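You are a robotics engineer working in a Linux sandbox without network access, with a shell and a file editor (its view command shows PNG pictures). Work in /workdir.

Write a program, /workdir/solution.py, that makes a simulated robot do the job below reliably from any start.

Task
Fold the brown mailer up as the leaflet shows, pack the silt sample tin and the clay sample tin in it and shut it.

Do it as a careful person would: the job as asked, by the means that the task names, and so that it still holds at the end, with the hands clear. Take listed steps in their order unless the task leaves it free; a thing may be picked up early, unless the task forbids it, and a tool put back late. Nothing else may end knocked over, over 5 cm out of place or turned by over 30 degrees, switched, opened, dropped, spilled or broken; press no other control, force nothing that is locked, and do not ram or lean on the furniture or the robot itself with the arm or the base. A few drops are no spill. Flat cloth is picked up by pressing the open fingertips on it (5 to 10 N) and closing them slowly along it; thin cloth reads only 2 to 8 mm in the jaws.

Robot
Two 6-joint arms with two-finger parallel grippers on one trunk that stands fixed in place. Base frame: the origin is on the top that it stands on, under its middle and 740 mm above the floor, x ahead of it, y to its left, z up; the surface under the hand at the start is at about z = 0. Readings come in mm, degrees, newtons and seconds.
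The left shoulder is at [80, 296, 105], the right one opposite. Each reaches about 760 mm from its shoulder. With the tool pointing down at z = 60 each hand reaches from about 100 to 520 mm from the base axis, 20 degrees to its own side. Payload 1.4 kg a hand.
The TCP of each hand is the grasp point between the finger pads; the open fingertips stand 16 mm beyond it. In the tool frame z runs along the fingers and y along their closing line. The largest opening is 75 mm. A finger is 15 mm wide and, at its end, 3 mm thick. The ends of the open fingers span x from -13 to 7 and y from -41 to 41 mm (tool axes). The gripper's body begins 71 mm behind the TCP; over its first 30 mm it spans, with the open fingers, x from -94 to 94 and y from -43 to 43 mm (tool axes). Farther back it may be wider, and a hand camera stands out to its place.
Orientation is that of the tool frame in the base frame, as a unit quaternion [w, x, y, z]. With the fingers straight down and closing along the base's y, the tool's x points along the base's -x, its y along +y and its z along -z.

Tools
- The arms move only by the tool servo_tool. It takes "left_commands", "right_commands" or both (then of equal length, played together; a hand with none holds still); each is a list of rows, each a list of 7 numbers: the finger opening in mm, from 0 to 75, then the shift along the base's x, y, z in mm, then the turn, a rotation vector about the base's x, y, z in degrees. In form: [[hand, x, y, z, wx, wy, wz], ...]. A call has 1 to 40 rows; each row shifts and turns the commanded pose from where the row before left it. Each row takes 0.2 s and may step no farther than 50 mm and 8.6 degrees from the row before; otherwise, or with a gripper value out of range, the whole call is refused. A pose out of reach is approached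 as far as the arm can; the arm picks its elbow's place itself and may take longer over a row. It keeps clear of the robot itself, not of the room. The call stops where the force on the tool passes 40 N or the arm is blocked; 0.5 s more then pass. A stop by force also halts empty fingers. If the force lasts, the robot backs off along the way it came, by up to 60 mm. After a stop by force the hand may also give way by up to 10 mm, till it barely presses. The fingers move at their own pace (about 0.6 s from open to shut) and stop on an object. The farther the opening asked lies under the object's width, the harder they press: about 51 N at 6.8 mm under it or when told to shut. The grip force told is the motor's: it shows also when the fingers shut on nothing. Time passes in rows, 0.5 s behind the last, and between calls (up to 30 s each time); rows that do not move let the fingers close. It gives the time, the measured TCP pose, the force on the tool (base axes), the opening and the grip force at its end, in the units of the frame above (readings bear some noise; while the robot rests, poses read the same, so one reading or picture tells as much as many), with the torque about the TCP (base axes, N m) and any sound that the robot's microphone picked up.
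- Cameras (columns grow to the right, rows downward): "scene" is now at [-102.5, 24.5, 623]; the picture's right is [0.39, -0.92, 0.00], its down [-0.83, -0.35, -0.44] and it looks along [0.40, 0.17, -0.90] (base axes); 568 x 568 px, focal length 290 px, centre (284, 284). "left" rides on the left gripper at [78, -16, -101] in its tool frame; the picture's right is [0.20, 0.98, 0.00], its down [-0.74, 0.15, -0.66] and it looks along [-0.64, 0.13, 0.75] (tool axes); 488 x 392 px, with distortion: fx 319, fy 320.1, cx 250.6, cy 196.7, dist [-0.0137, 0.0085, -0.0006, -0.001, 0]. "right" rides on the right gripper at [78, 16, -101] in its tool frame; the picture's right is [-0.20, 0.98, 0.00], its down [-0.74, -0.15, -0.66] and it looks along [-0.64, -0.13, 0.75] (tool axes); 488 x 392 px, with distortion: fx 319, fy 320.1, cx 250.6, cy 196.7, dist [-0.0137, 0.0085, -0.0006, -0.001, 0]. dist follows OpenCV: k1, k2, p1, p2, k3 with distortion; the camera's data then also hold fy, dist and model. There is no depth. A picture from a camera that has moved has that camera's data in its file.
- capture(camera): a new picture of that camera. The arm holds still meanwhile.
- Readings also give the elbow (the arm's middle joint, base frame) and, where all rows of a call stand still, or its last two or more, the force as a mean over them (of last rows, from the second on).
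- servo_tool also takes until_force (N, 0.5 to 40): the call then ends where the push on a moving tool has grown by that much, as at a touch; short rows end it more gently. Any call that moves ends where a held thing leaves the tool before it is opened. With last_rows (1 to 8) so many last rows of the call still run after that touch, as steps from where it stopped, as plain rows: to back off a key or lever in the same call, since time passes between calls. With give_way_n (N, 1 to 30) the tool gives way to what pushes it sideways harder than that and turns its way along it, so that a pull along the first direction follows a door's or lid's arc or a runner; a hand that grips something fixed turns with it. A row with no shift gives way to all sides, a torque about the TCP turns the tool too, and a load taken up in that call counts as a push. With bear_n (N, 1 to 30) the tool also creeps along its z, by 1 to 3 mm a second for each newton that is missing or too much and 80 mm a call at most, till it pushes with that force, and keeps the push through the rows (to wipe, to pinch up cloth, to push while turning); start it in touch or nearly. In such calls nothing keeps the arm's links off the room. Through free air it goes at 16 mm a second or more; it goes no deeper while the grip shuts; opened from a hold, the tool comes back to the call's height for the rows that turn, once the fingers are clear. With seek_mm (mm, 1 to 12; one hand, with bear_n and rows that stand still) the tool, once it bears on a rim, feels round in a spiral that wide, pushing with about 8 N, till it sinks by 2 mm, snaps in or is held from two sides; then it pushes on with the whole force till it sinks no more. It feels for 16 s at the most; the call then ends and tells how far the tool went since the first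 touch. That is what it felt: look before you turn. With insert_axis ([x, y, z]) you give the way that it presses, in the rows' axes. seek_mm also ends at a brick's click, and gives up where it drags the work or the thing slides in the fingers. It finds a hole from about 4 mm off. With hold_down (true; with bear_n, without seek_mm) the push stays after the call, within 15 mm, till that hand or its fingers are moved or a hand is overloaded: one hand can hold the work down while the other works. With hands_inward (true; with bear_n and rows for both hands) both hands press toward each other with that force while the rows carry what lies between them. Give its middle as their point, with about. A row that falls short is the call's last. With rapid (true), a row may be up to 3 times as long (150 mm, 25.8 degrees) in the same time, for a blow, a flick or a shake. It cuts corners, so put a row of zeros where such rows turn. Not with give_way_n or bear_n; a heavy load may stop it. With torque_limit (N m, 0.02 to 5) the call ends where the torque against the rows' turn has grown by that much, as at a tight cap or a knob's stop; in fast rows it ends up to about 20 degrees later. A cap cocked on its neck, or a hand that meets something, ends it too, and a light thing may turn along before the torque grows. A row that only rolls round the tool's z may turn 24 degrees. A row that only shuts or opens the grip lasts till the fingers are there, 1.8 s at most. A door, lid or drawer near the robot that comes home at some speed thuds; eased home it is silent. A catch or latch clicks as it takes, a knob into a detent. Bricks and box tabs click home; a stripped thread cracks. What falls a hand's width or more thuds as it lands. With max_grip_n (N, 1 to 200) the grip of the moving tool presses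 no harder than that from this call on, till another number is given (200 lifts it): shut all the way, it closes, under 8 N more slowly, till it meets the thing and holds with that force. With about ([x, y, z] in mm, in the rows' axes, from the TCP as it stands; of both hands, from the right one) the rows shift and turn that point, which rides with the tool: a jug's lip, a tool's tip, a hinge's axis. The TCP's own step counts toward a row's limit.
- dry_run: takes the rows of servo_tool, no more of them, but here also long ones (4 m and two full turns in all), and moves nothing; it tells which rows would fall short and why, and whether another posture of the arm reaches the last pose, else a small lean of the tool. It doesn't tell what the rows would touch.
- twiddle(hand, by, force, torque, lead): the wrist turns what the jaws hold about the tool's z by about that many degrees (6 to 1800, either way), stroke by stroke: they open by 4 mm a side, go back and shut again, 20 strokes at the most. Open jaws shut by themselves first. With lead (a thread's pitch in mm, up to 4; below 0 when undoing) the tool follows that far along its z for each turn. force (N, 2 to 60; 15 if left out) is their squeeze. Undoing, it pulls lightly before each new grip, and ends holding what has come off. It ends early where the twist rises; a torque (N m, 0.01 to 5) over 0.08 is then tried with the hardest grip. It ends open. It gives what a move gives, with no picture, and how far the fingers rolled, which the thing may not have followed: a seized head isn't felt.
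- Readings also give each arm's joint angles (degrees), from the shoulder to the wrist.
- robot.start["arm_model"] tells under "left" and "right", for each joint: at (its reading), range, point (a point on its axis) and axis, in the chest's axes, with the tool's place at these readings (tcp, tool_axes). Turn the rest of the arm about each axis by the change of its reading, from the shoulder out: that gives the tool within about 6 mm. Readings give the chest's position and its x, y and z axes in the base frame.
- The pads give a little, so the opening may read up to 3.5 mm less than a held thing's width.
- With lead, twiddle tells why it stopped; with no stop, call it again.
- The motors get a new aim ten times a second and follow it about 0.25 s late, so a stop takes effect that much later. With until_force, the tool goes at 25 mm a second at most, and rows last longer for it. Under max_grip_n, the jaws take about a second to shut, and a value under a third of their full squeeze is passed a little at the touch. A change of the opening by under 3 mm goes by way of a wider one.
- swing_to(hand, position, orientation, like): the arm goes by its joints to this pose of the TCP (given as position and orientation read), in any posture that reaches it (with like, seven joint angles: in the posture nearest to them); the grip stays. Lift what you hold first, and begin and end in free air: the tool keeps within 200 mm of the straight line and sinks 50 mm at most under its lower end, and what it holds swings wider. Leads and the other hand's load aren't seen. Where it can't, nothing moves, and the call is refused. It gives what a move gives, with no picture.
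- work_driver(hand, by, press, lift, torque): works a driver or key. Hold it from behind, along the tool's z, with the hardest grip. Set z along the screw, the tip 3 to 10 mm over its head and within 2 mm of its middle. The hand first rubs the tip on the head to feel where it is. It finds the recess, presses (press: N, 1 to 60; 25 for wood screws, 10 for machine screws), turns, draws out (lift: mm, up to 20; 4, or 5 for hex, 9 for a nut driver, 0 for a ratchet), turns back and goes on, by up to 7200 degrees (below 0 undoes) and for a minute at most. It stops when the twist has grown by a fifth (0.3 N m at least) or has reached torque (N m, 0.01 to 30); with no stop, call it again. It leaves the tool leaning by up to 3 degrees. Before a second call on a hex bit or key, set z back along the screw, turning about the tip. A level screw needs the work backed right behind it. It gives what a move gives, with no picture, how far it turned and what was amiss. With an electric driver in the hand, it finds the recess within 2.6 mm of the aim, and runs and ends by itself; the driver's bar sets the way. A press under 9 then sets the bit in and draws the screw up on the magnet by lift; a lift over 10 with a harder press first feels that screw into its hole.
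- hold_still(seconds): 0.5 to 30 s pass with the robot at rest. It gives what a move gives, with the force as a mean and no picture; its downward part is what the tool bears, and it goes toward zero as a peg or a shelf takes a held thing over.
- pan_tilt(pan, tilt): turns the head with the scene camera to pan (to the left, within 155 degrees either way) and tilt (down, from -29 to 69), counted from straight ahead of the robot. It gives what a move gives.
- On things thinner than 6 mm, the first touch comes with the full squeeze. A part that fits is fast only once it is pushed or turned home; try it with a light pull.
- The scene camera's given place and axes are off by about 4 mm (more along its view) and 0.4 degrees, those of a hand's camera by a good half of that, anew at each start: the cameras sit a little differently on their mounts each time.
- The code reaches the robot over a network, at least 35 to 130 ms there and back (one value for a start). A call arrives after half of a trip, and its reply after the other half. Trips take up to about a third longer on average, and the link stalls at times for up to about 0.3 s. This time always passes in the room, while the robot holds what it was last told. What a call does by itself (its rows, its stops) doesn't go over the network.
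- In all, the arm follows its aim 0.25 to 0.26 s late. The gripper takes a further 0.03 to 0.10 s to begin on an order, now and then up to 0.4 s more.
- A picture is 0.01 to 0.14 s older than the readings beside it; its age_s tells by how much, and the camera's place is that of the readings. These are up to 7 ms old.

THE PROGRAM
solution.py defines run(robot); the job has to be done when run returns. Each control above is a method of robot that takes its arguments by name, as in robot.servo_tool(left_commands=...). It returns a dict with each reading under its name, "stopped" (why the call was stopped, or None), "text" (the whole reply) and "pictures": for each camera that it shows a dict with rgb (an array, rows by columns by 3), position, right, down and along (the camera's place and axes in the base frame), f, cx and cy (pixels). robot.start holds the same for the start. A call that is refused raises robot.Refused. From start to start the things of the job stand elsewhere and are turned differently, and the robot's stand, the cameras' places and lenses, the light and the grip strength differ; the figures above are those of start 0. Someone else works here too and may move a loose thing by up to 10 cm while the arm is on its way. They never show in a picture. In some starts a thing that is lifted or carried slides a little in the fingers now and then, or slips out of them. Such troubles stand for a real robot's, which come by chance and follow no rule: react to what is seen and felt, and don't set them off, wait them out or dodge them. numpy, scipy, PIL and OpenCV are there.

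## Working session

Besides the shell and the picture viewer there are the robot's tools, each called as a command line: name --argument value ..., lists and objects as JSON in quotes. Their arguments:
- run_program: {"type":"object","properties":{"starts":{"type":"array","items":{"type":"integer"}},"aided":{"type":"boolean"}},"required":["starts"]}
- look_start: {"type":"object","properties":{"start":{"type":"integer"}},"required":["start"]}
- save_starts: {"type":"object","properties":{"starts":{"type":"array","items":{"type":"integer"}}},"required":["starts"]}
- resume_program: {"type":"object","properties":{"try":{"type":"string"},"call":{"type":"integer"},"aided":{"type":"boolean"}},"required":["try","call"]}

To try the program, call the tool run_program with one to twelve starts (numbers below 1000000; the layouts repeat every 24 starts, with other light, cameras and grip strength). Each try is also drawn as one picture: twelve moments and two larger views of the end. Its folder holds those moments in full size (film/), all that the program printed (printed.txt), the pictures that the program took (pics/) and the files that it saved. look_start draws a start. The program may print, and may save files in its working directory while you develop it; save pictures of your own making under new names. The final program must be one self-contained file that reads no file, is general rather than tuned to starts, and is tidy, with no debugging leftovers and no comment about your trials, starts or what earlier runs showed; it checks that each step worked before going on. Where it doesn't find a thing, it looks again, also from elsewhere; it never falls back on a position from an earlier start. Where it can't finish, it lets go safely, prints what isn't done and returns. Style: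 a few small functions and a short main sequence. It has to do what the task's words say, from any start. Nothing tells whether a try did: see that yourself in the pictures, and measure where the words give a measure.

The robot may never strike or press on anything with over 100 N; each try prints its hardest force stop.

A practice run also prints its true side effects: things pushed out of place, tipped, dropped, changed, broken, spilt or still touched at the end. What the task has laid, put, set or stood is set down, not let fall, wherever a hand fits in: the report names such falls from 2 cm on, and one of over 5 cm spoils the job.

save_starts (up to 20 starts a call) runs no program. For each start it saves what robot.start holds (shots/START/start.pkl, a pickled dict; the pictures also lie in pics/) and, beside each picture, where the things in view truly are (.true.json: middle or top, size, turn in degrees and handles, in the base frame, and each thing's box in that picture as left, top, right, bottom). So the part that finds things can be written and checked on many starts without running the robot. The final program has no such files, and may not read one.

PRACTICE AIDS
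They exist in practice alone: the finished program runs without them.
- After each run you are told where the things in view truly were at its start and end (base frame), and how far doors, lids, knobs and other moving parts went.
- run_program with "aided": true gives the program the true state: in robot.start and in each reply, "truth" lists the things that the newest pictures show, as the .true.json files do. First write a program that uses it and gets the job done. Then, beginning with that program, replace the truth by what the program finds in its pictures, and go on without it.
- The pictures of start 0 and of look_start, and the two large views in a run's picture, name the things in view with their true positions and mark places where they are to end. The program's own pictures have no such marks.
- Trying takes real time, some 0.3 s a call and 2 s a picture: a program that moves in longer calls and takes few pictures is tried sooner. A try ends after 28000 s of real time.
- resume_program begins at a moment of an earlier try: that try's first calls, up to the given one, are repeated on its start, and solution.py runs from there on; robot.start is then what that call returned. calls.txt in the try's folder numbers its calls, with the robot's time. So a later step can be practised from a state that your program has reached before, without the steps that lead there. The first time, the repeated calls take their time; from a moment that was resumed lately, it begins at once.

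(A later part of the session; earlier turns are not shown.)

```bash
cd /workdir; cat src/e_*.py src/g_*.py
```

```text
# ---------------------------------------------------------------- moving about

# Room to keep from the arm's own body, the other arm, the mailer, the table, the leaflet and the tins.
ROOM_IN_TRANSIT = vec(24, 18, 15, 20, 25, 15)
ROOM_AT_WORK = vec(6, 8, 3, 5, 12, 8)
PARK, READY = vec(12, -15, 95, 72, 90, 0), vec(20, -28, 112, 70, 90, 0)
IS_FINGER = np.arange(len(BALL_LINK)) >= len(BALLS)
FAR = 999.


def ball_gaps(centres, others, radii):
    squares = (centres ** 2).sum(-1)[..., None] + (others ** 2).sum(-1)[..., None, :]
    return (np.sqrt(np.maximum(squares - 2 * centres @ np.swapaxes(others, -1, -2), 0)) - radii).min(-1)


def body_gaps(centres):
    inner = BALL_LINK <= 1
    own = np.where(BALL_LINK >= 3, ball_gaps(centres, centres[..., inner, :], BALL_RADIUS[inner]), FAR)
    return np.minimum(own, ball_gaps(centres, STAND[:, :3], STAND[:, 3]))


def cheapest_path(nodes, intrusion, tests):
    """From the first posture to the second; legs are tested as they come into question. Also its worst intrusion."""
    lengths = (np.abs(nodes[:, None] - nodes) * [8, 8, 6, 4, 4, 3]).max(2)
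    costs, tested = lengths + 60, np.full(lengths.shape, np.nan)
    while True:
        spent = np.isfinite(tested).sum() > tests
        before, path = dijkstra(costs + spent * 1e6 * np.isnan(tested), indices=0, return_predecessors=True)[1], [1]
        while path[0]:
            path.insert(0, before[path[0]])
        untested = [(a, b) for a, b in zip(path, path[1:]) if np.isnan(tested[a, b])]
        if not untested:
            return tested[path[:-1], path[1:]].max(), nodes[path]
        for a, b in untested:
            tested[a, b] = intrusion(np.linspace(nodes[a], nodes[b], int(lengths[a, b] / 16) + 3)).max()
            costs[a, b] += 150 * tested[a, b]


class Job:
    """What is known of the things on the table, and the motions that keep clear of them."""

    def __init__(self, robot):
        self.rig = Rig(robot)
        self.mailer = self.leaflet = self.table = None
        self.tins = {}
        self.sightings, self.lies = [], []
        self.random = np.random.default_rng(0)

    def gaps(self, hand, q, opening, alone=False):
        """The centres of the arm's balls, and how far each ball is from each kind of obstacle.

        Alone, the other arm counts as parked and the mailer as flat."""
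        other = OTHER[hand], PARK if alone else self.rig.q(OTHER[hand]), self.rig.gap[OTHER[hand]]
        read, true = ball_centres(hand, q, opening), self.rig.centres(hand, q, opening)
        gaps = np.full((*true.shape[:-1], 6), FAR)
        gaps[..., 0] = np.minimum(body_gaps(read), body_gaps(true) + 5)
        gaps[..., 1] = np.minimum(ball_gaps(read, ball_centres(*other), BALL_RADIUS),
                                  ball_gaps(true, self.rig.centres(*other), BALL_RADIUS) + 5)
        gaps[..., 3] = true[..., 2]
        if self.leaflet:
            gaps[..., 4] = leaflet_distance(self.leaflet, true)
        if self.tins:
            gaps[..., 5] = ball_gaps(true, np.array(list(self.tins.values())) + Z * 8, TIN_RADIUS + 2)
        if self.mailer and not alone:
            gaps[..., 2] = self.mailer.distance(true)
        gaps[..., BALL_LINK == 0, :] = FAR
        return true, gaps - BALL_RADIUS[:, None]

    def ease(self, hand, tips, axes, opening=0, alone=False):
        """How much room the arm has to spare at these places; the fingers may touch what they work on."""
        q = self.rig.posture_for(hand, tips, axes)
        ease = 3 * spare(q) - 6
        reached = ease > 0
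        if reached.any():
            gaps = self.gaps(hand, q[reached], opening, alone)[1] - ROOM_AT_WORK
            gaps[:, IS_FINGER[:, None] & (np.arange(6) > 1) & (np.arange(6) != 4)] = FAR
            ease[reached] = np.minimum(ease[reached], gaps.min((1, 2)))
        return ease

    def best_of(self, options, alone=False):
        """Of options (hand, cost, equally many waypoints), the hand and waypoints with most room; None if none fits."""
        scored = []
        for hand in {option[0] for option in options}:
            own = [option for option in options if option[0] == hand]
            tips, axes = (np.array([[getattr(way, part) for way in ways] for *_, ways in own]) for part in ('tip', 'axes'))
            ease = self.ease(hand, tips, axes, own[0][2][0].gap, alone).min(1)
            scored += [(min(room, 25) - cost, hand, ways) for room, (_, cost, ways) in zip(ease, own) if room > 0]
        return max(scored, key=lambda s: s[0])[1:] if scored else None

    def vias(self, hand, start, goal, count):
        """Postures through which the arm might get round things."""
        vias = []
        for q in (start, goal):
            tool = tool_frame(hand, q)
            vias += [posture(hand, tool.p + shift, tool.R) for shift in (Z * 45, Z * 100, tool.R[:, 2] * -60)]
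            vias += [np.r_[READY[:4], q[4:]]]
        for along in (0, .5, 1):
            q = start + along * (goal - start)
            vias += [q + (READY - q) * [0, back, back, back, 0, 0] for back in (.3, .6, 1)]
        q = start + self.random.uniform(-.5, 1.5, (count, 1)).clip(0, 1) * (goal - start)
        far = self.random.random((count, 1)) ** 2
        q += (READY - q) * far * self.random.random((count, 6))
        vias = np.r_[vias, q + self.random.normal(size=(count, 6)) * [18, 12, 12, 20, 20, 30] * (.3 + far)]
        limit = np.maximum(np.abs(tool_frame(hand, np.array([start, goal])).p).max(0) + 20, (400, 400, 380))
        return vias[(spare(vias) > 4) & (np.abs(tool_frame(hand, vias).p) < limit).all(1)]

    def route(self, hand, goal, opening, blocked):
        """The postures of a short way to the goal that keeps clear of everything, and of the blocked postures."""
        start = self.rig.q(hand)
        end_centres, end_gaps = self.gaps(hand, np.array([start, goal]), opening)

        def intrusion(q):
            centres, gaps = self.gaps(hand, q, opening)
            away = norm(centres[:, None] - end_centres)[..., None]
            wanted = np.minimum(ROOM_IN_TRANSIT, (end_gaps - 1.5 + .15 * away).min(1))
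            return np.max([(wanted - gaps).max((1, 2)), 5 * (min(4, spare(start), spare(goal)) - spare(q)),
                           *(16 - np.abs(q - other).max(1) for other in blocked)], 0).clip(0)
        found = []
        for count in (50, 120, 250):
            vias = self.vias(hand, start, goal, count)
            found.append(cheapest_path(np.r_[[start, goal], vias[intrusion(vias) < 3]], intrusion, 3 * count))
            if found[-1][0] < 3:
                break
        worst, path = min(found, key=lambda f: f[0])
        return path if worst < 12 else None

    def travel(self, hand, goal, gap=None):
        gap = self.rig.gap[hand] if gap is None else gap
        blocked = []
        while spare(goal) > -2 and len(blocked) < 4:
            path = self.route(hand, goal, max(gap, self.rig.opening(hand)), blocked)
            if path is None:
                break
            rows = joint_rows(hand, path, gap)
            blocked.append(self.rig.first_blocked(hand, rows))
            if blocked[-1] is None:
                return self.rig.play({hand: rows})
        raise NoWay(f'no free way is found for the {hand} arm')

    def reach(self, hand, way):
        self.travel(hand, self.rig.posture_for(hand, way.tip, way.axes), way.gap)

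    def park(self, *hands):
        for hand in hands:
            places = np.array([PARK, READY, READY + [-15, -12, 10, 0, 0, 0]])
            room = np.minimum(self.gaps(hand, places, 75)[1].min((1, 2)), 40)
            goal = places[room.argmax()]
            if np.abs(goal - self.rig.q(hand)).max() > 1:
                self.travel(hand, goal)
            self.rig.realign(hand)

    def picture(self, camera):
        return self.rig.picture(camera, self.leaflet)[0]

    def look(self, **angles):
        """Finds where the mailer is now, and which of the given angles each named panel is at."""
        picture = self.picture('scene')

        def fitted(mailer):
            for name, tried in angles.items():
                mailer = search_angle(picture, mailer, name.replace('_', ' '), tried)
            free = {'x': 10, 'y': 10, 'yaw': 5, **({'back': 4} if mailer['back'] > 10 else {})}
            return fit_outline(picture, mailer, free, (6, 4, 3, 2))
        mailer, _, share = fitted(self.mailer)
        if share < .7:
            other, _, other_share = fitted(search_pose(picture, self.mailer, 150, range(-40, 41, 5)))
            if other_share > share + .15 and agreement(picture, other)[0] > agreement(picture, mailer)[0]:
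                mailer, share = other, other_share
        self.mailer = mailer if 'back' in angles else mailer.but({'back': self.mailer['back']})
        return share

    def placed(self, hand, ways):
        """The right hand's waypoints in the mailer's frame, made this hand's in the base frame."""
        return [way.of(hand).placed(self.mailer.frame) for way in ways]

    def approach(self, hand, way):
        """Reaches a waypoint in the mailer's frame, and goes after the mailer if it is then seen elsewhere."""
        for _ in range(4):
            aimed, = self.placed(hand, [way])
            self.reach(hand, aimed)
            self.look()
            if norm(self.placed(hand, [way])[0].tip - aimed.tip) < 6:
                return
        raise Trouble('the mailer is not seen to stay in one place')

    def stroke(self, hand, ways, shift=0):
        self.rig.follow(hand, [way.moved(shift) for way in self.placed(hand, ways)])

    def lift(self, hand, height=45):
        here = self.rig.here(hand)
        self.rig.follow(hand, [here.moved(Z * 5, step=15), here.moved(Z * height, step=25)])

    def let_go(self, hand, gap=40):
        here = self.rig.here(hand)
        self.rig.follow(hand, [replace(here, step=15), replace(here, gap=gap, stay=.4),
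                               here.moved(Z * 40 - here.axes[:, 2] * 30, gap=gap, step=15)])


# ---------------------------------------------------------------- strokes, for the right hand in the mailer's frame

def spoke(out, angle):
    """The direction from a crease along a panel that lay towards the bearing out and is now folded up by the angle."""
    return heading(out) * np.cos(np.radians(angle)) + Z * np.sin(np.radians(angle))


def behind_lid(u, radius, angle, off=4):
    """A place just outside the back wall and lid when they stand at the angle."""
    return vec(u, 54, 1.5) + spoke(90, angle) * radius + spoke(90, angle - 90) * off


def prise_ways(crease, out, length, roll, squeeze, tilt, end):
    """From the table the fingertips press into a panel's edge and rise, so that friction takes the edge along."""
    def at(angle, sink, push):
        return Way(crease + spoke(out, angle) * length + heading(out) * 2.5 - Z * sink, aim(out, 1 - tilt * angle, roll),
                   0, push, 2, .2)
    return [at(0, 0, (0, 0, 0)).moved(heading(out) * 7), at(0, 2, -squeeze * heading(out))] + [
        at(t, .5, 3 * spoke(out, t + 90) - squeeze * spoke(out, t)) for t in (8, 14, *range(20, end + 1, 5))]


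def lid_lift_ways():
    """Lifts the lid and back wall by the rear edge of the raised wing, and holds them past upright."""
    def axes(t):
        return rot(Y, np.interp(t, [0, 45], [12, 25])) @ aim(80, np.interp(t, [0, 45], [8, 0]), 180)

    def edge(t, radius, drop):
        return vec(98, 54, -drop) + spoke(90, t) * radius + spoke(90, t + 90) * 7

    def inwards(t):
        return -.4 * X - .915 * spoke(90, t)
    ways = [Way(edge(0, 159, 7), axes(0)), Way(edge(0, 146, 6), axes(0), 0, 5 * inwards(0), 3, .2)]
    ways += [Way(edge(t, 140, drop) + Y * 5, axes(t), 0, push * inwards(t) + 1.3 * spoke(90, t + 90) + Z * 2 * (t < 60), 4, .2)
             for t, push, drop in ((8, 4, 6), (18, 4, 6), (30, 3.6, 6), (42, 2.4, 6), (55, 1.2, 7), (70, 0, 11), (85, 0, 18))]
    return ways + [Way(behind_lid(93, 118, 100, 2), axes(100), 0, 2 * spoke(90, 190), stay=10)] + [
        Way(behind_lid(*place), axes(100), step=10) for place in ((98, 122, 80), (98, 125, 65), (145, 125, 65))]


def front_ways(start):
    """Gets under the front wall, which stands at the start angle, takes it over and presses it down inside."""
    crease, length, low = vec(-25, -54, 0), 54.5, 54.5 * np.sin(np.radians(start))

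    def axes(t):
        return aim(-90, np.interp(t, [start, 110], [5, 30]), 90)

    def under(t, drop):
        lean = np.interp(t, [start, 110], [5, 30])
        return crease + spoke(-90, t) * length - Z * (drop - 1) - Y * (2.6 + drop * np.tan(np.radians(10 - lean)))

    def behind(t, radius):
        return crease + Z * 1.5 + spoke(-90, t) * radius + spoke(-90, t - 90) * 3.7
    ways = [Way(crease + vec(0, -length - 12, 1), axes(0)), Way(under(start, low), axes(start), 0, Y * 8.4, 3, .2)]
    ways += [Way(under(t, drop), axes(t), 0, 3 * spoke(-90, t + 90) - push * spoke(-90, t), 3, .2)
             for t, drop, push in (((start + 50) / 2, low, 12), (50, max(low, 12), 9.6), (70, 16, 3.6))]
    ways += [Way(behind(t, 38), axes(t), 0, push * spoke(-90, t + 90), 4, .2) for t, push in ((95, 4), (120, 5), (140, 8))]
    upright = aim(-90, 15, 90)
    ways += [Way(behind(115, 44), upright, step=4), Way(behind(125, 44), upright, step=4)]
    ways += [Way(behind(t, 44), upright, 0, push * spoke(-90, t + 90), 2, stay)
             for t, push, stay in ((135, 4, .2), (140, 8, .2), (145, 14, .2), (150, 20, .2), (152, 26, 15))]
    return ways + [Way(behind(t, radius), upright) for t, radius in ((140, 48), (120, 48), (100, 48), (90, 75))]


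def back_ways(start):
    """Takes the lid from the start angle far over the base, so that the back wall springs back to upright."""
    def axes(t):
        return rot(Y, np.interp(t, [90, 130], [25, 18])) @ aim(85, np.interp(t, [46, 100], [3, 5]), 180)

    def under(t, off):
        return behind_lid(76, 148, t, 0) + vec(0, off, -14)
    ways = [Way(under(start, 25) + (45, 0, 20), axes(0)), Way(under(start, 20), axes(0), step=12)]
    ways += [Way(under(t, 5), axes(t), 0, push * spoke(90, t + 90)) for t, push in ((start, 0), (65, 1.5), (85, 2.5))
             if t >= start]
    ways += [Way(behind_lid(u, radius, t), axes(t), 0, push * spoke(90, t + 90))
             for t, radius, u, push in ((100, 126, 71, 2.5), (120, 100, 61, 3), (128, 70, 56, 3), (131, 46, 56, 4))]
    ways += [Way(behind_lid(56, 46, 148), axes(148), 0, 9 * spoke(90, 238), 2, 12)]
    ways += [Way(behind_lid(u, radius, t, 5), axes(t), step=8)
             for t, radius, u in ((135, 50, 56), (122, 100, 66), (102, 126, 76), (78, 135, 79))]
    return ways + [Way(behind_lid(145, 135, 78), axes(72), step=15)]


def upright_ways(start):
    """Pushes the flap from behind till the back wall, which leans outwards at the start angle, is upright."""
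    axes = aim(-10, 45, 10)
    first, last = (Way(behind_lid(50, 185, t), axes, step=15) for t in (start - 11, 80))
    return [first.moved((45, 0, 45)), first, Way(behind_lid(50, 185, 93), axes, step=9, stay=1.4), last,
            last.moved((110, 0, 20), step=25)]


def ear_ways(wall, angles, height, first, last, stay):
    """Pushes an ear through the angles; the hand turns from the first (azimuth, lean, roll) to the last."""
    def at(t, off=4.5, push=0, **more):
        ear = Mailer({wall: 87, f'right {wall} ear': t}).panels[f'right {wall} ear']
        axes = aim(*(np.interp(t, [angles[0], angles[-1]], ends) for ends in zip(first, last)))
        return Way(ear.out(vec(123, (54 + height) * (1 if wall == 'back' else -1), 1.5 - off)), axes, 0, ear.R @ Z * push,
                   **more)
    rest = angles[-1] * .57
    return [at(angles[0], 20).moved((20, 0, 25)), at(angles[0], 14, step=12),
            *(at(t, push=2, step=5) for t in angles[:-1]), at(angles[-1], push=3, step=5, stay=stay),
            at((angles[-1] + rest) / 2, step=8), at(rest - 14, step=8), at(rest - 14, step=15).moved((25, 0, 30))]


BACK_EAR_OVER = ear_ways('back', (-28, 10, 50, 95), 22, (14, 37, -91), (-2, 53, -107), 1.4)
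BACK_EAR_HOME = ear_ways('back', (45, 90, 125, 158), 27, (-36, 38, 58), (-25, 39, 82), 10)
FRONT_EAR_HOME = ear_ways('front', (-28, 20, 70, 115, 147), 34, (-5, 18, 108), (13, 49, 5), 10)


def pinched_turn(path, stay_at, stay):
    """Pinches a panel at the first of the path's places and axes, takes it along the path and lets it go."""
    ways = [Way(*place, stay=stay * (k == stay_at)) for k, place in enumerate(path)]
    first, last = ways[0], ways[-1]
    return [first.moved(first.axes[:, 2] * -58, gap=44), replace(first, gap=44, step=12), replace(first, stay=.8),
            *ways[1:], replace(last, gap=24, stay=.4), last.moved(last.axes[:, 2] * -58, gap=24, step=12)]


def wing_back_ways():
    """Flattens the wing that was prised up, as it would be in the side wall's way."""
    return pinched_turn([(vec(77, 54, 118) + heading(-t) * 20, aim(-t, 45, 0)) for t in (22, 3, -16, -35, -19, -3)], 3, 5)


def flap_ways():
    def at(t):
        return vec(54, 54, 56.4) + rot(X, -t / 10.8) @ Z * 104.7 + rot(X, t) @ Z * 24, rot(X, t) @ aim(0, 90, 0)
    return pinched_turn([at(t) for t in (*np.linspace(0, 108, 6), 65)], 5, 7)


def wing_ways():
    """One finger sweeps the wing round to the inside of the lid; then the jaws shut on both."""
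    axes = aim(0, 80, 0)

    def sweep(u, v, gap, push=(0, 0), **more):
        return Way(vec(u, v + gap / 2 + 1.5, 106), axes, gap, (*push, 0), **more)

    def squeeze(u, gap, **more):
        return Way(vec(u, 56 - gap / 2, 106), axes, gap, **more)
    return [sweep(150, 84, 54).moved(Z * 15), sweep(106, 84, 54, step=12),
            *(sweep(*place) for place in ((108, 50, 54, (0, -1.5)), (108, 34, 54, (0, -2.5)), (101, 21, 54, (-1, -2)),
                                          (89, 15, 54, (-2, -1)), (74, 19, 54, (-2, 0)), (63, 25, 42, (-2, 1)),
                                          (56, 30, 33, (-1, 1)))),
            squeeze(51, 24, push=-X, stay=.4), squeeze(49, 12, stay=8), squeeze(70, 36, step=8),
            squeeze(125, 44, step=8).moved(Z * 15)]


def front_grip(u, lean):
    """The jaws shut on the upright front wall."""
    return Way(vec(u, -54, 28), aim(0, lean, 0))


def tumble_ways(grip):
    """Rolls the mailer, held by the front wall, onto its side wall and back, which breaks that crease."""
    crease = vec(88.3, 0, 0)
    return [Way(crease + rot(Y, t) @ (grip.tip - crease), rot(Y, t) @ grip.axes, 0, -5 * Z, 8, 5 * (t == 62))
            for t in (*np.linspace(0, 62, 10)[1:], *np.linspace(62, 0, 8)[1:])]


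def side_ways():
    """The inner finger lifts the side wall; the jaws straddle it, fold its lining down inside and squeeze the tabs home."""
    def lifting(u, z, side, lean, gap, push, step=6):
        axes = rot(Y, side) @ aim(-90, lean, 0)
        return Way(vec(u, -6, z) + axes[:, 1] * np.sign(axes[0, 1]) * gap / 2, axes, gap, push, step)

    def astride(u, v, z, gap, push=0, step=4, stay=0):
        return Way(vec(u, v, z), aim(-90, 38, 0), gap, -push * Z, step, stay)
    return [lifting(215, 50, 30, 15, 0, 0 * X), lifting(195, 28, 30, 15, 0, 0 * X, 12), lifting(170, 36, 30, 15, 0, 0 * X),
            lifting(152, 55, 30, 26.5, 0, -X), lifting(130, 68, 30, 38, 0, -2 * X), lifting(110, 76, 22.5, 38, 14, -2 * X),
            lifting(92, 82, 15, 38, 28, -2 * X), lifting(74, 82, 7.5, 38, 42, -2 * X), lifting(63, 72, 0, 38, 42, -2 * X - Z),
            astride(84, -6, 52, 42, 3, stay=.4), astride(82, -6, 36, 42, 3), astride(78, 0, 22, 40, 1),
            astride(76, 0, 11, 38, stay=.4),
            *(astride(u, 0, z, gap, step=10, stay=.8) for u, z, gap in ((78, 11, 27), (80, 14, 21), (82, 17, 15), (84, 22, 9))),
            astride(84, 0, 10, 9, step=2, stay=.4), astride(84, 0, 14, 0, stay=1), astride(84, 0, 14, 30, stay=.8),
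            astride(84, -26, 75, 30, step=12)]


def shut_ways():
    """One finger lies on the lid and the other keeps the flap folded under until it is behind the front wall."""
    def down(angle):
        return rot(X, angle) @ -Z

    def ridge(lid):
        return vec(0, 54, 56.4) - 104.7 * down(lid)

    def axes(tilt, lid):
        return rot(X, tilt) @ aim(0, np.interp(lid, [20, 73], [40, 8]), 0)

    def fork(lid, flap, tilt, gap=None, push=2.5):
        pad = ridge(lid) + 26 * down(lid + flap - 180) + 1.5 * down(lid + flap - 270)
        gap = gap or (1.5 - (pad - ridge(lid)) @ down(lid + 90)) / (down(tilt + 90) @ down(lid + 90))
        return Way(pad + down(tilt + 90) * gap / 2, axes(tilt, lid), gap, -push * Z)

    def press(lid, tilt, gap, push, stay=0):
        return Way(ridge(lid) + 24 * down(lid) + 1.5 * down(lid + 90) - down(tilt + 90) * gap / 2, axes(tilt, lid), gap,
                   -push * down(lid + 90), stay=stay)
    return [Way(vec(10, 54, 205), axes(0, 0), 50), fork(0, 66, 0, 50, 0), fork(8, 90, 0, 45, 3), fork(15, 112, 0, 36, 4),
            fork(22, 130, 0), fork(35, 135, 10), fork(50, 135, 25), fork(62, 135, 35), replace(fork(73, 135, 42), stay=.6),
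            press(73, 38, 45, 2), press(76, 28, 60, 2, .6), press(83, 20, 60, 3), press(90, 15, 60, 8, 10),
            press(90, 15, 60, 0).moved(Z * 8), press(90, 15, 60, 0).moved(Z * 70, step=12)]
```

```bash
cd /workdir; cat src/f_*.py
```

```text
# ---------------------------------------------------------------- getting to know the place

CELL = 10
GROUND = np.stack(np.meshgrid(np.arange(-400, 801, CELL), np.arange(-800, 801, CELL), [0.], indexing='ij'), -1)[:, :, 0]


def on_ground(layer, points, coarse=1):
    cells = np.rint((points[..., :2] - GROUND[0, 0, :2]) / (CELL * coarse)).astype(int)
    return layer[np.clip(cells[..., 0], 0, layer.shape[0] - 1), np.clip(cells[..., 1], 0, layer.shape[1] - 1)]


def table_map(picture, mailer):
    """How far each cell of the ground is inside the table: the smooth, bright surface round the blank."""
    pixels = picture.project(GROUND)
    light = np.log(picture.sample(cv2.medianBlur(picture.rgb.sum(2), 5), pixels) + .01)
    apart = mailer.distance(GROUND)
    seen = (picture.sample(picture.clear, pixels) > .5) & (apart > 12)
    near = seen & (apart < 50)
    smooth = cv2.morphologyEx(light, cv2.MORPH_GRADIENT, np.ones((2, 2))) < .07
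    alike = seen & smooth & (np.abs(light - np.median(light[near]) + .05) < .4)
    patches = cv2.connectedComponents(alike.astype(np.uint8), connectivity=4)[1]
    table = np.isin(patches, patches[near & alike]) | (apart < 5)
    nearest = distance_transform_edt(~(seen | table), return_distances=False, return_indices=True)
    table = cv2.morphologyEx(table[tuple(nearest)].astype(np.uint8), cv2.MORPH_CLOSE, np.ones((13, 13)))
    return CELL * distance_transform_edt(cv2.medianBlur(table, 11))


def note_tins(job, picture, colours):
    for colour in colours:
        found = find_tin(picture, colour)
        if found and not (job.leaflet and leaflet_distance(job.leaflet, found[0]) < 15):
            job.tins[colour] = found[0]


def survey(job):
    """Finds the leaflet, the blank and the table with the head's camera."""
    rig = job.rig
    first = rig.picture('scene', data=rig.robot.start['pictures']['scene'])[0]
    job.leaflet = find_leaflet(first)
    note_tins(job, first, TINS)
    job.park(*SIDE)
    best = 0
    for pan, tilt in ((0, 64), (-40, 60), (40, 60), (130, 69), (-130, 69)):
        rig.call('pan_tilt', pan=pan, tilt=tilt)
        job.leaflet = job.leaflet or find_leaflet(job.picture('scene'))
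        picture = job.picture('scene')
        mailer = search_pose(picture, Mailer({'x': 150}), 450, range(0, 360, 6))
        mailer, edges, share = fit_outline(picture, mailer, {'x': 20, 'y': 20, 'yaw': 10}, (6, 4, 3, 2))
        if share > .5 and len(edges.pixels) > best:
            best, job.mailer = len(edges.pixels), mailer
            job.table = table_map(picture, mailer) if job.table is None else job.table
        if job.leaflet and job.mailer:
            break
    if pan:
        rig.call('pan_tilt', pan=0, tilt=64)
    if not job.mailer:
        raise Trouble('the blank is not seen')


def viewpoints(job, hand, targets, distances):
    """Postures, with ample room round the hand, in which its camera looks at the targets; and the camera's frames."""
    count, mount = len(targets), job.rig.mounts[hand]
    R = (rot(Z, job.random.uniform(0, 360, count)) @ rot(Y, job.random.uniform(130, 180, count))
         @ rot(Z, job.random.uniform(0, 360, count)))
    eyes = targets - R[..., 2] * job.random.uniform(*distances, (count, 1))
    axes = R @ mount.R.T
    q = job.rig.posture_for(hand, eyes + axes @ (TIP - mount.p), axes)
    good = np.flatnonzero((spare(q) > 8) & (np.abs(q[:, 4] - 90) < 60))
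    centres, gaps = job.gaps(hand, q[good], job.rig.gap[hand])
    wrists = centres[:, BALL_LINK > 2]
    within = (wrists[..., 0] + np.abs(wrists[..., 1])).max(1) < max(640, np.abs(targets[:, :2]).sum(1).max() + 60)
    good = good[((gaps - ROOM_IN_TRANSIT).min(1) > [16, 15, 35, 35, 25, 25]).all(1) & within]
    return q[good], [Frame(eyes[k], R[k]) for k in good]


def spread_views(job, hand, count):
    """Postures that show much of the blank's outline and are as unlike each other and earlier ones as can be."""
    targets = job.mailer.frame.out(job.random.uniform((-70, -30, 0), (70, 140, 0), (2500, 3)))
    q, cameras = viewpoints(job, hand, targets, (200, 330))
    lens, outline = job.rig.lenses[hand], job.mailer.place(EDGE_POINT, EDGE_PANEL)[::9]
    size = np.array(lens.clear.shape[::-1])
    shown = np.array([(np.abs(lens.project(outline, camera) / size - .5) < .48).all(1).mean() for camera in cameras])
    q = q[shown > min(.55, np.percentile(shown, 60))]
    used = [posture(hand, s.tool_read.p, s.tool_read.R) for s in job.sightings if s.camera == hand] or [PARK]
    chosen = []
    for _ in range(count):
        chosen.append(q[norm((q[:, None] - np.array(used + chosen)) * [1.5, 1.5, 1.5, 1, 1, .6]).min(1).argmax()])
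    tour = [job.rig.q(hand)]
    while chosen:
        tour.append(chosen.pop(int(np.abs(np.array(chosen) - tour[-1]).max(1).argmin())))
    return tour[1:]


def sighting(job, camera):
    picture, read = job.rig.picture(camera, job.leaflet)
    edges = blank_edges(picture, job.mailer)
    return [Sighting(camera, picture, read, camera in SIDE and job.rig.read(camera), edges, len(job.lies))] if edges else []


def learn_errors(job, views=7):
    """Works out how far the arms and cameras are from their readings by looking at the flat blank from many postures."""
    for hand in SIDE:
        for _ in range(3):
            job.look()
            lie, seen = job.mailer, sighting(job, 'scene')
            for q in spread_views(job, hand, views):
                with suppress(NoWay):
                    job.travel(hand, q)
                    seen += sighting(job, hand)
            job.park(hand)
            job.look()
            if len(seen) > views - 2 and norm(job.mailer.frame.p - lie.frame.p) < 3:
                break
        else:
            raise Trouble(f'the {hand} camera does not make out the blank')
        job.sightings += seen
        job.lies.append(lie)
    job.rig.errors, job.lies = calibrate(job.sightings, job.lies)
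    job.mailer = job.lies[-1]
    job.look()


# ---------------------------------------------------------------- the tins

TINS = {'blue': 'silt', 'red': 'clay'}
GRIP_HEIGHT = 6


def search_tin(job, colour):
    """Looks for a tin with the head's camera, then with the hands' where it was last and all round."""
    last = job.tins.pop(colour, None)
    note_tins(job, job.picture('scene'), [colour])
    spots = [vec(x, y * s, 0) for x, y in ((60, 130), (130, 470), (300, 200), (340, 440)) for s in (1, -1)]
    for spot in ([] if last is None else [last]) + spots:
        if colour in job.tins:
            return
        hand = 'left' if spot[1] > 0 else 'right'
        job.park(OTHER[hand])
        q, _ = viewpoints(job, hand, np.tile(spot, (1500, 1)), (230, 300))
        for goal in q[np.argsort(np.abs(q - job.rig.q(hand)).max(1))[:3]]:
            with suppress(NoWay):
                job.travel(hand, goal)
                note_tins(job, job.picture(hand), [colour])
                break
    if colour not in job.tins:
        raise Trouble(f'the {TINS[colour]} sample tin is not seen')


def grips(job, foot, hands, leans=(0, 20, 35)):
    """The hand that can grip a tin standing here, with its waypoints above and round it; None if none can."""
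    options = []
    for hand in hands:
        home = bearing(arm_base(hand) - foot)
        tilted = [(lean, aim(home + turn, lean, roll)) for lean in leans if lean for turn in range(-90, 91, 30)
                  for roll in (0, 180)]
        for lean, axes in [(0, aim(home, 0, roll)) for roll in range(0, 360, 20)] + tilted:
            grip = Way(foot + Z * GRIP_HEIGHT, axes, 75)
            options.append((hand, 2 * lean, [grip.moved(axes[:, 2] * -60), grip]))
    return job.best_of(options)


def pick_up(job, colour, hands, leans):
    """Grips the tin and lifts it off the table. Gives the hand and how it held the tin there; None if out of reach."""
    rig = job.rig
    for _ in range(8):
        if colour not in job.tins:
            search_tin(job, colour)
        foot = job.tins[colour]
        found = grips(job, foot, hands, leans)
        if not found:
            return None
        hand, (above, grip) = found
        job.park(OTHER[hand])
        job.reach(hand, above)
        seen = find_tin(job.picture(hand), colour)
        if not seen:
            search_tin(job, colour)
            continue
        job.tins[colour] = seen[0]
        if norm(seen[0] - foot) > 12 or not seen[1]:
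            continue
        above, grip = above.moved(seen[0] - foot, step=15), grip.moved(seen[0] - foot, step=15)
        rig.follow(hand, [above.moved(grip.axes[:, 2] * 25)])
        if rig.follow(hand, [grip], until_force=22):
            rig.follow(hand, [replace(grip, gap=0, stay=.8), grip.moved(Z * 25, gap=0, step=12)])
            if rig.opening(hand) > 35:
                del job.tins[colour]
                return hand, grip
        rig.follow(hand, [above])
    raise Trouble(f'the {TINS[colour]} sample tin does not stay in the fingers')


def resting_places(job, hand, grip):
    """Options to set down a tin, held so, out of the way and within easy reach."""
    options = []
    for foot in (vec(x, y * SIDE[hand], 0) for x in (130, 215, 290) for y in (400, 440, 480)):
        if job.mailer.distance(foot) > 70 and all(norm(foot - other) > 110 for other in job.tins.values()):
            sure = on_ground(job.table, foot) > 50
            cost = norm(foot - vec(215, 400 * SIDE[hand], 0)) / 20 if sure else norm(foot - arm_base(hand))
            for turn in range(0, 360, 30):
                down = Way(foot + Z * GRIP_HEIGHT, rot(Z, turn) @ grip.axes, 75)
                options.append((hand, cost + abs(wrap(turn)) / 60, [down.moved(Z * 25), down]))
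    return options


def set_aside(job, colour):
    """Stands the tin beside an arm, if that can be done on the side away from the other tin."""
    others = [foot for name, foot in job.tins.items() if name != colour]
    hands = sorted(SIDE, key=lambda h: SIDE[h] * sum(foot[1] for foot in others) - SIDE[h] * job.tins[colour][1])
    for _ in range(4):
        hand, grip = next(filter(None, (pick_up(job, colour, [h], (0, 20, 35)) for h in hands)), (None, None))
        found = hand and job.best_of(resting_places(job, hand, grip))
        if not found:
            raise Trouble(f'the {TINS[colour]} sample tin cannot be set aside')
        above, down = found[1]
        job.reach(hand, replace(above, gap=0))
        if job.rig.opening(hand) > 35:
            job.rig.follow(hand, [replace(down, gap=0), replace(down, stay=.6),
                                  down.moved(down.axes[:, 2] * -65, step=20)])
            job.tins[colour] = down.tip * [1, 1, 0]
            return job.park(hand)
        job.park(hand)
        search_tin(job, colour)
    raise Trouble(f'the {TINS[colour]} sample tin does not stay in the fingers')


def clear_table(job):
    """Finds both tins and moves those that stand where the mailer is to be folded."""
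    for colour in TINS:
        if colour not in job.tins:
            search_tin(job, colour)
    for colour in sorted(TINS, key=lambda c: abs(job.tins[c][1])):
        if abs(job.tins[colour][1]) < 350:
            set_aside(job, colour)


# ---------------------------------------------------------------- sliding the flat blank

FRICTION_MIDDLE, FRICTION_RADIUS = vec(0, 51.5, 0), 132
PUSH_LEAN, PUSH_RUN_UP, PUSH_LAG = 18, 13, 5


def push_table():
    """Every push on an edge, in the blank's frame: the fingertip's path, and the blank's shift and turn along it."""
    right = [(202, -24, 180), (202, 0, 180), (202, 24, 180), (178, 49.3, -90), (178, -49.3, 90), (120, 169, 180),
             (30, 262, -90), (30, -108.5, 90), (68, -108.5, 90)]
    paths, shifts, turns = [], [], []
    for u, v, inward in right + [(-u, v, 180 - inward) for u, v, inward in right] + [(0, 262, -90)]:
        for slant in (-10, 0, 10):
            point, force = vec(u, v, 0), heading(inward + slant)
            spin = np.cross(point - FRICTION_MIDDLE, force)[2] / FRICTION_RADIUS ** 2
            speed = norm(force + spin * np.cross(Z, point - FRICTION_MIDDLE))
            for length in (10, 18, 30, 45, 65, 90, 115, 145):
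                travel = np.linspace(0, length, 7) / speed
                turn = np.degrees(spin * travel)
                shift = rot(Z, turn / 2) @ (force - spin * np.cross(Z, FRICTION_MIDDLE))
                shift *= (travel * np.sinc(turn / 360))[:, None]
                path = shift + rot(Z, turn) @ (point + PUSH_LAG * heading(inward))
                paths.append(np.r_[[point - PUSH_RUN_UP * heading(inward)], path])
                shifts.append(shift)
                turns.append(turn)
    return np.array(paths), np.array(shifts), np.array(turns)


PUSH_PATH, PUSH_SHIFT, PUSH_TURN = push_table()


def push_axes(azimuth, roll):
    """The fingers trail, so that the arm's give lifts them rather than digs them in."""
    return aim(azimuth, PUSH_LEAN, roll) @ rot(Y, -14)


def reach_map(job):
    """For cells of the ground and twelve directions, one bit for each hand and roll that can push there."""
    cells = GROUND[::3, ::3]
    bits = np.zeros((*cells.shape[:2], 12), int)
    for first, hand in zip((0, 12), SIDE):
        near = (np.abs(norm(cells - arm_base(hand)) - 360) < 235) & (cells[..., 0] > -130) & (cells[..., 0] < 520)
        for direction, roll in np.ndindex(12, 12):
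            free = job.ease(hand, cells[near], push_axes(30 * direction, 30 * roll), alone=True) > 8
            bits[near, direction] |= free << (first + roll)
    return bits


def plan_push(job, bits, goal, slack, barred, inside):
    """The first of the fewest pushes found that bring the blank to the goal (x, y, yaw); None if none are found.

    A beam search, in which the blank's middle stays so far inside the table."""
    outline = EDGE_POINT[::12]
    room = np.min([norm(GROUND - foot) - TIN_RADIUS for foot in job.tins.values()]
                  + [leaflet_distance(job.leaflet, GROUND) if job.leaflet else GROUND[..., 2] + FAR], 0)
    least = min(15, on_ground(room, job.mailer.frame.out(outline)).min() - 3)
    poses, firsts, visited = job.mailer.pose[None], None, set()
    for _ in range(14):
        R, places = rot(Z, poses[:, 2]), poses * [1, 1, 0]
        paths = PUSH_PATH[:, [0, 4, 7]] @ np.swapaxes(R, 1, 2)[:, None] + places[:, None, None]
        shared = np.bitwise_and.reduce(on_ground(bits, paths, 3), axis=2)
        direction = np.rint(bearing(paths[:, :, 2] - paths[:, :, 0]) / 30).astype(int)[..., None] + [-1, 0, 1]
        able = np.take_along_axis(shared, direction % 12, 2).any(2) & (on_ground(job.table, paths) > 20).all(2)
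        able &= (on_ground(room, paths) > 15).all(2)
        if firsts is None:
            able[:, barred] = False
        parent, push = np.nonzero(able)
        after = places[parent] + apply(R[parent], PUSH_SHIFT[push, -1]) + (poses[parent, 2] + PUSH_TURN[push, -1])[:, None] * Z
        middle = after * [1, 1, 0] + rot(Z, after[:, 2]) @ FRICTION_MIDDLE
        miss = np.abs(pose_misses(after, goal) / slack).max(1)
        away = norm(middle - np.r_[goal[:2], 0] - rot(Z, goal[2]) @ FRICTION_MIDDLE) / 110
        order = np.argsort(np.where(miss < .7, miss - 1, away + np.abs(wrap(after[:, 2] - goal[2])) / 45))[:6000]
        order = order[on_ground(job.table, middle[order]) >= inside]
        stages = rot(Z, poses[parent[order], 2:] + PUSH_TURN[push[order]][:, 2::2])
        swept = (outline @ np.swapaxes(stages, 2, 3) + places[parent[order], None, None]
                 + (PUSH_SHIFT[push[order]][:, 2::2] @ np.swapaxes(R[parent[order]], 1, 2))[:, :, None])
        kept = []
        for k in order[on_ground(room, swept).min((1, 2)) >= least]:
            key = tuple(np.rint(after[k] / [20, 20, 8]))
            if miss[k] < .7:
                return push[k] if firsts is None else firsts[parent[k]]
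            if key not in visited and len(kept) < 250:
                visited.add(key)
                kept.append(k)
        if not kept:
            break
        poses, firsts = after[kept], push[kept] if firsts is None else firsts[parent[kept]]


def push_blank(job, push):
    """Makes one of the table's pushes. False if no hand can, or there is no table to start from."""
    path, frame = PUSH_PATH[push], job.mailer.frame
    along = heading(bearing(path[-1] - path[1]))
    options = [(hand, abs(turn) / 5, [Way(tip, push_axes(bearing(along) + turn, roll)).placed(frame)
                                      for tip in (path[0] + Z * 45, path[0], path[4], path[-1], path[-1] + Z * 45)])
               for hand in SIDE for turn in range(-45, 46, 15) for roll in range(0, 360, 15)]
    found = job.best_of(options, alone=True)
    if not found:
        return False
    hand, (above, start, *_) = found
    job.park(OTHER[hand])
    try:
        job.reach(hand, above)
        job.look()
        if norm(job.mailer.frame.out(path[0]) - start.tip) > 5:
            return True
        shift = job.rig.land(hand, start)
    except Trouble:
        return False
    job.rig.follow(hand, [replace(start, tip=frame.out(tip) + shift - Z * min(5, 1 + 2 * k), step=5,
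                                  push=frame.R @ along * 3 - Z * 2) for k, tip in enumerate(path[1:])])
    job.lift(hand)
    x, y, _ = frame.out(PUSH_SHIFT[push, -1])
    job.mailer = job.mailer.at((x, y, wrap(job.mailer['yaw'] + PUSH_TURN[push, -1])))
    job.look()
    return True


def lay_blank(job, goal=(96, 15, -88), slack=(9, 16, 6)):
    """Slides the blank, push by push on its edges, to where both hands can work on it."""
    bits, barred = None, []
    for _ in range(30):
        if job.mailer.is_near(goal, slack):
            return job.park(*SIDE)
        bits = reach_map(job) if bits is None else bits
        plans = (plan_push(job, bits, goal, slack, barred, inside) for inside in (120, 85, 50))
        push = next((push for push in plans if push is not None), None)
        if push is None:
            raise Trouble('no way is found to slide the blank into place')
        barred = [] if push_blank(job, push) else barred + [push]
    raise Trouble('the blank does not slide into place')
```

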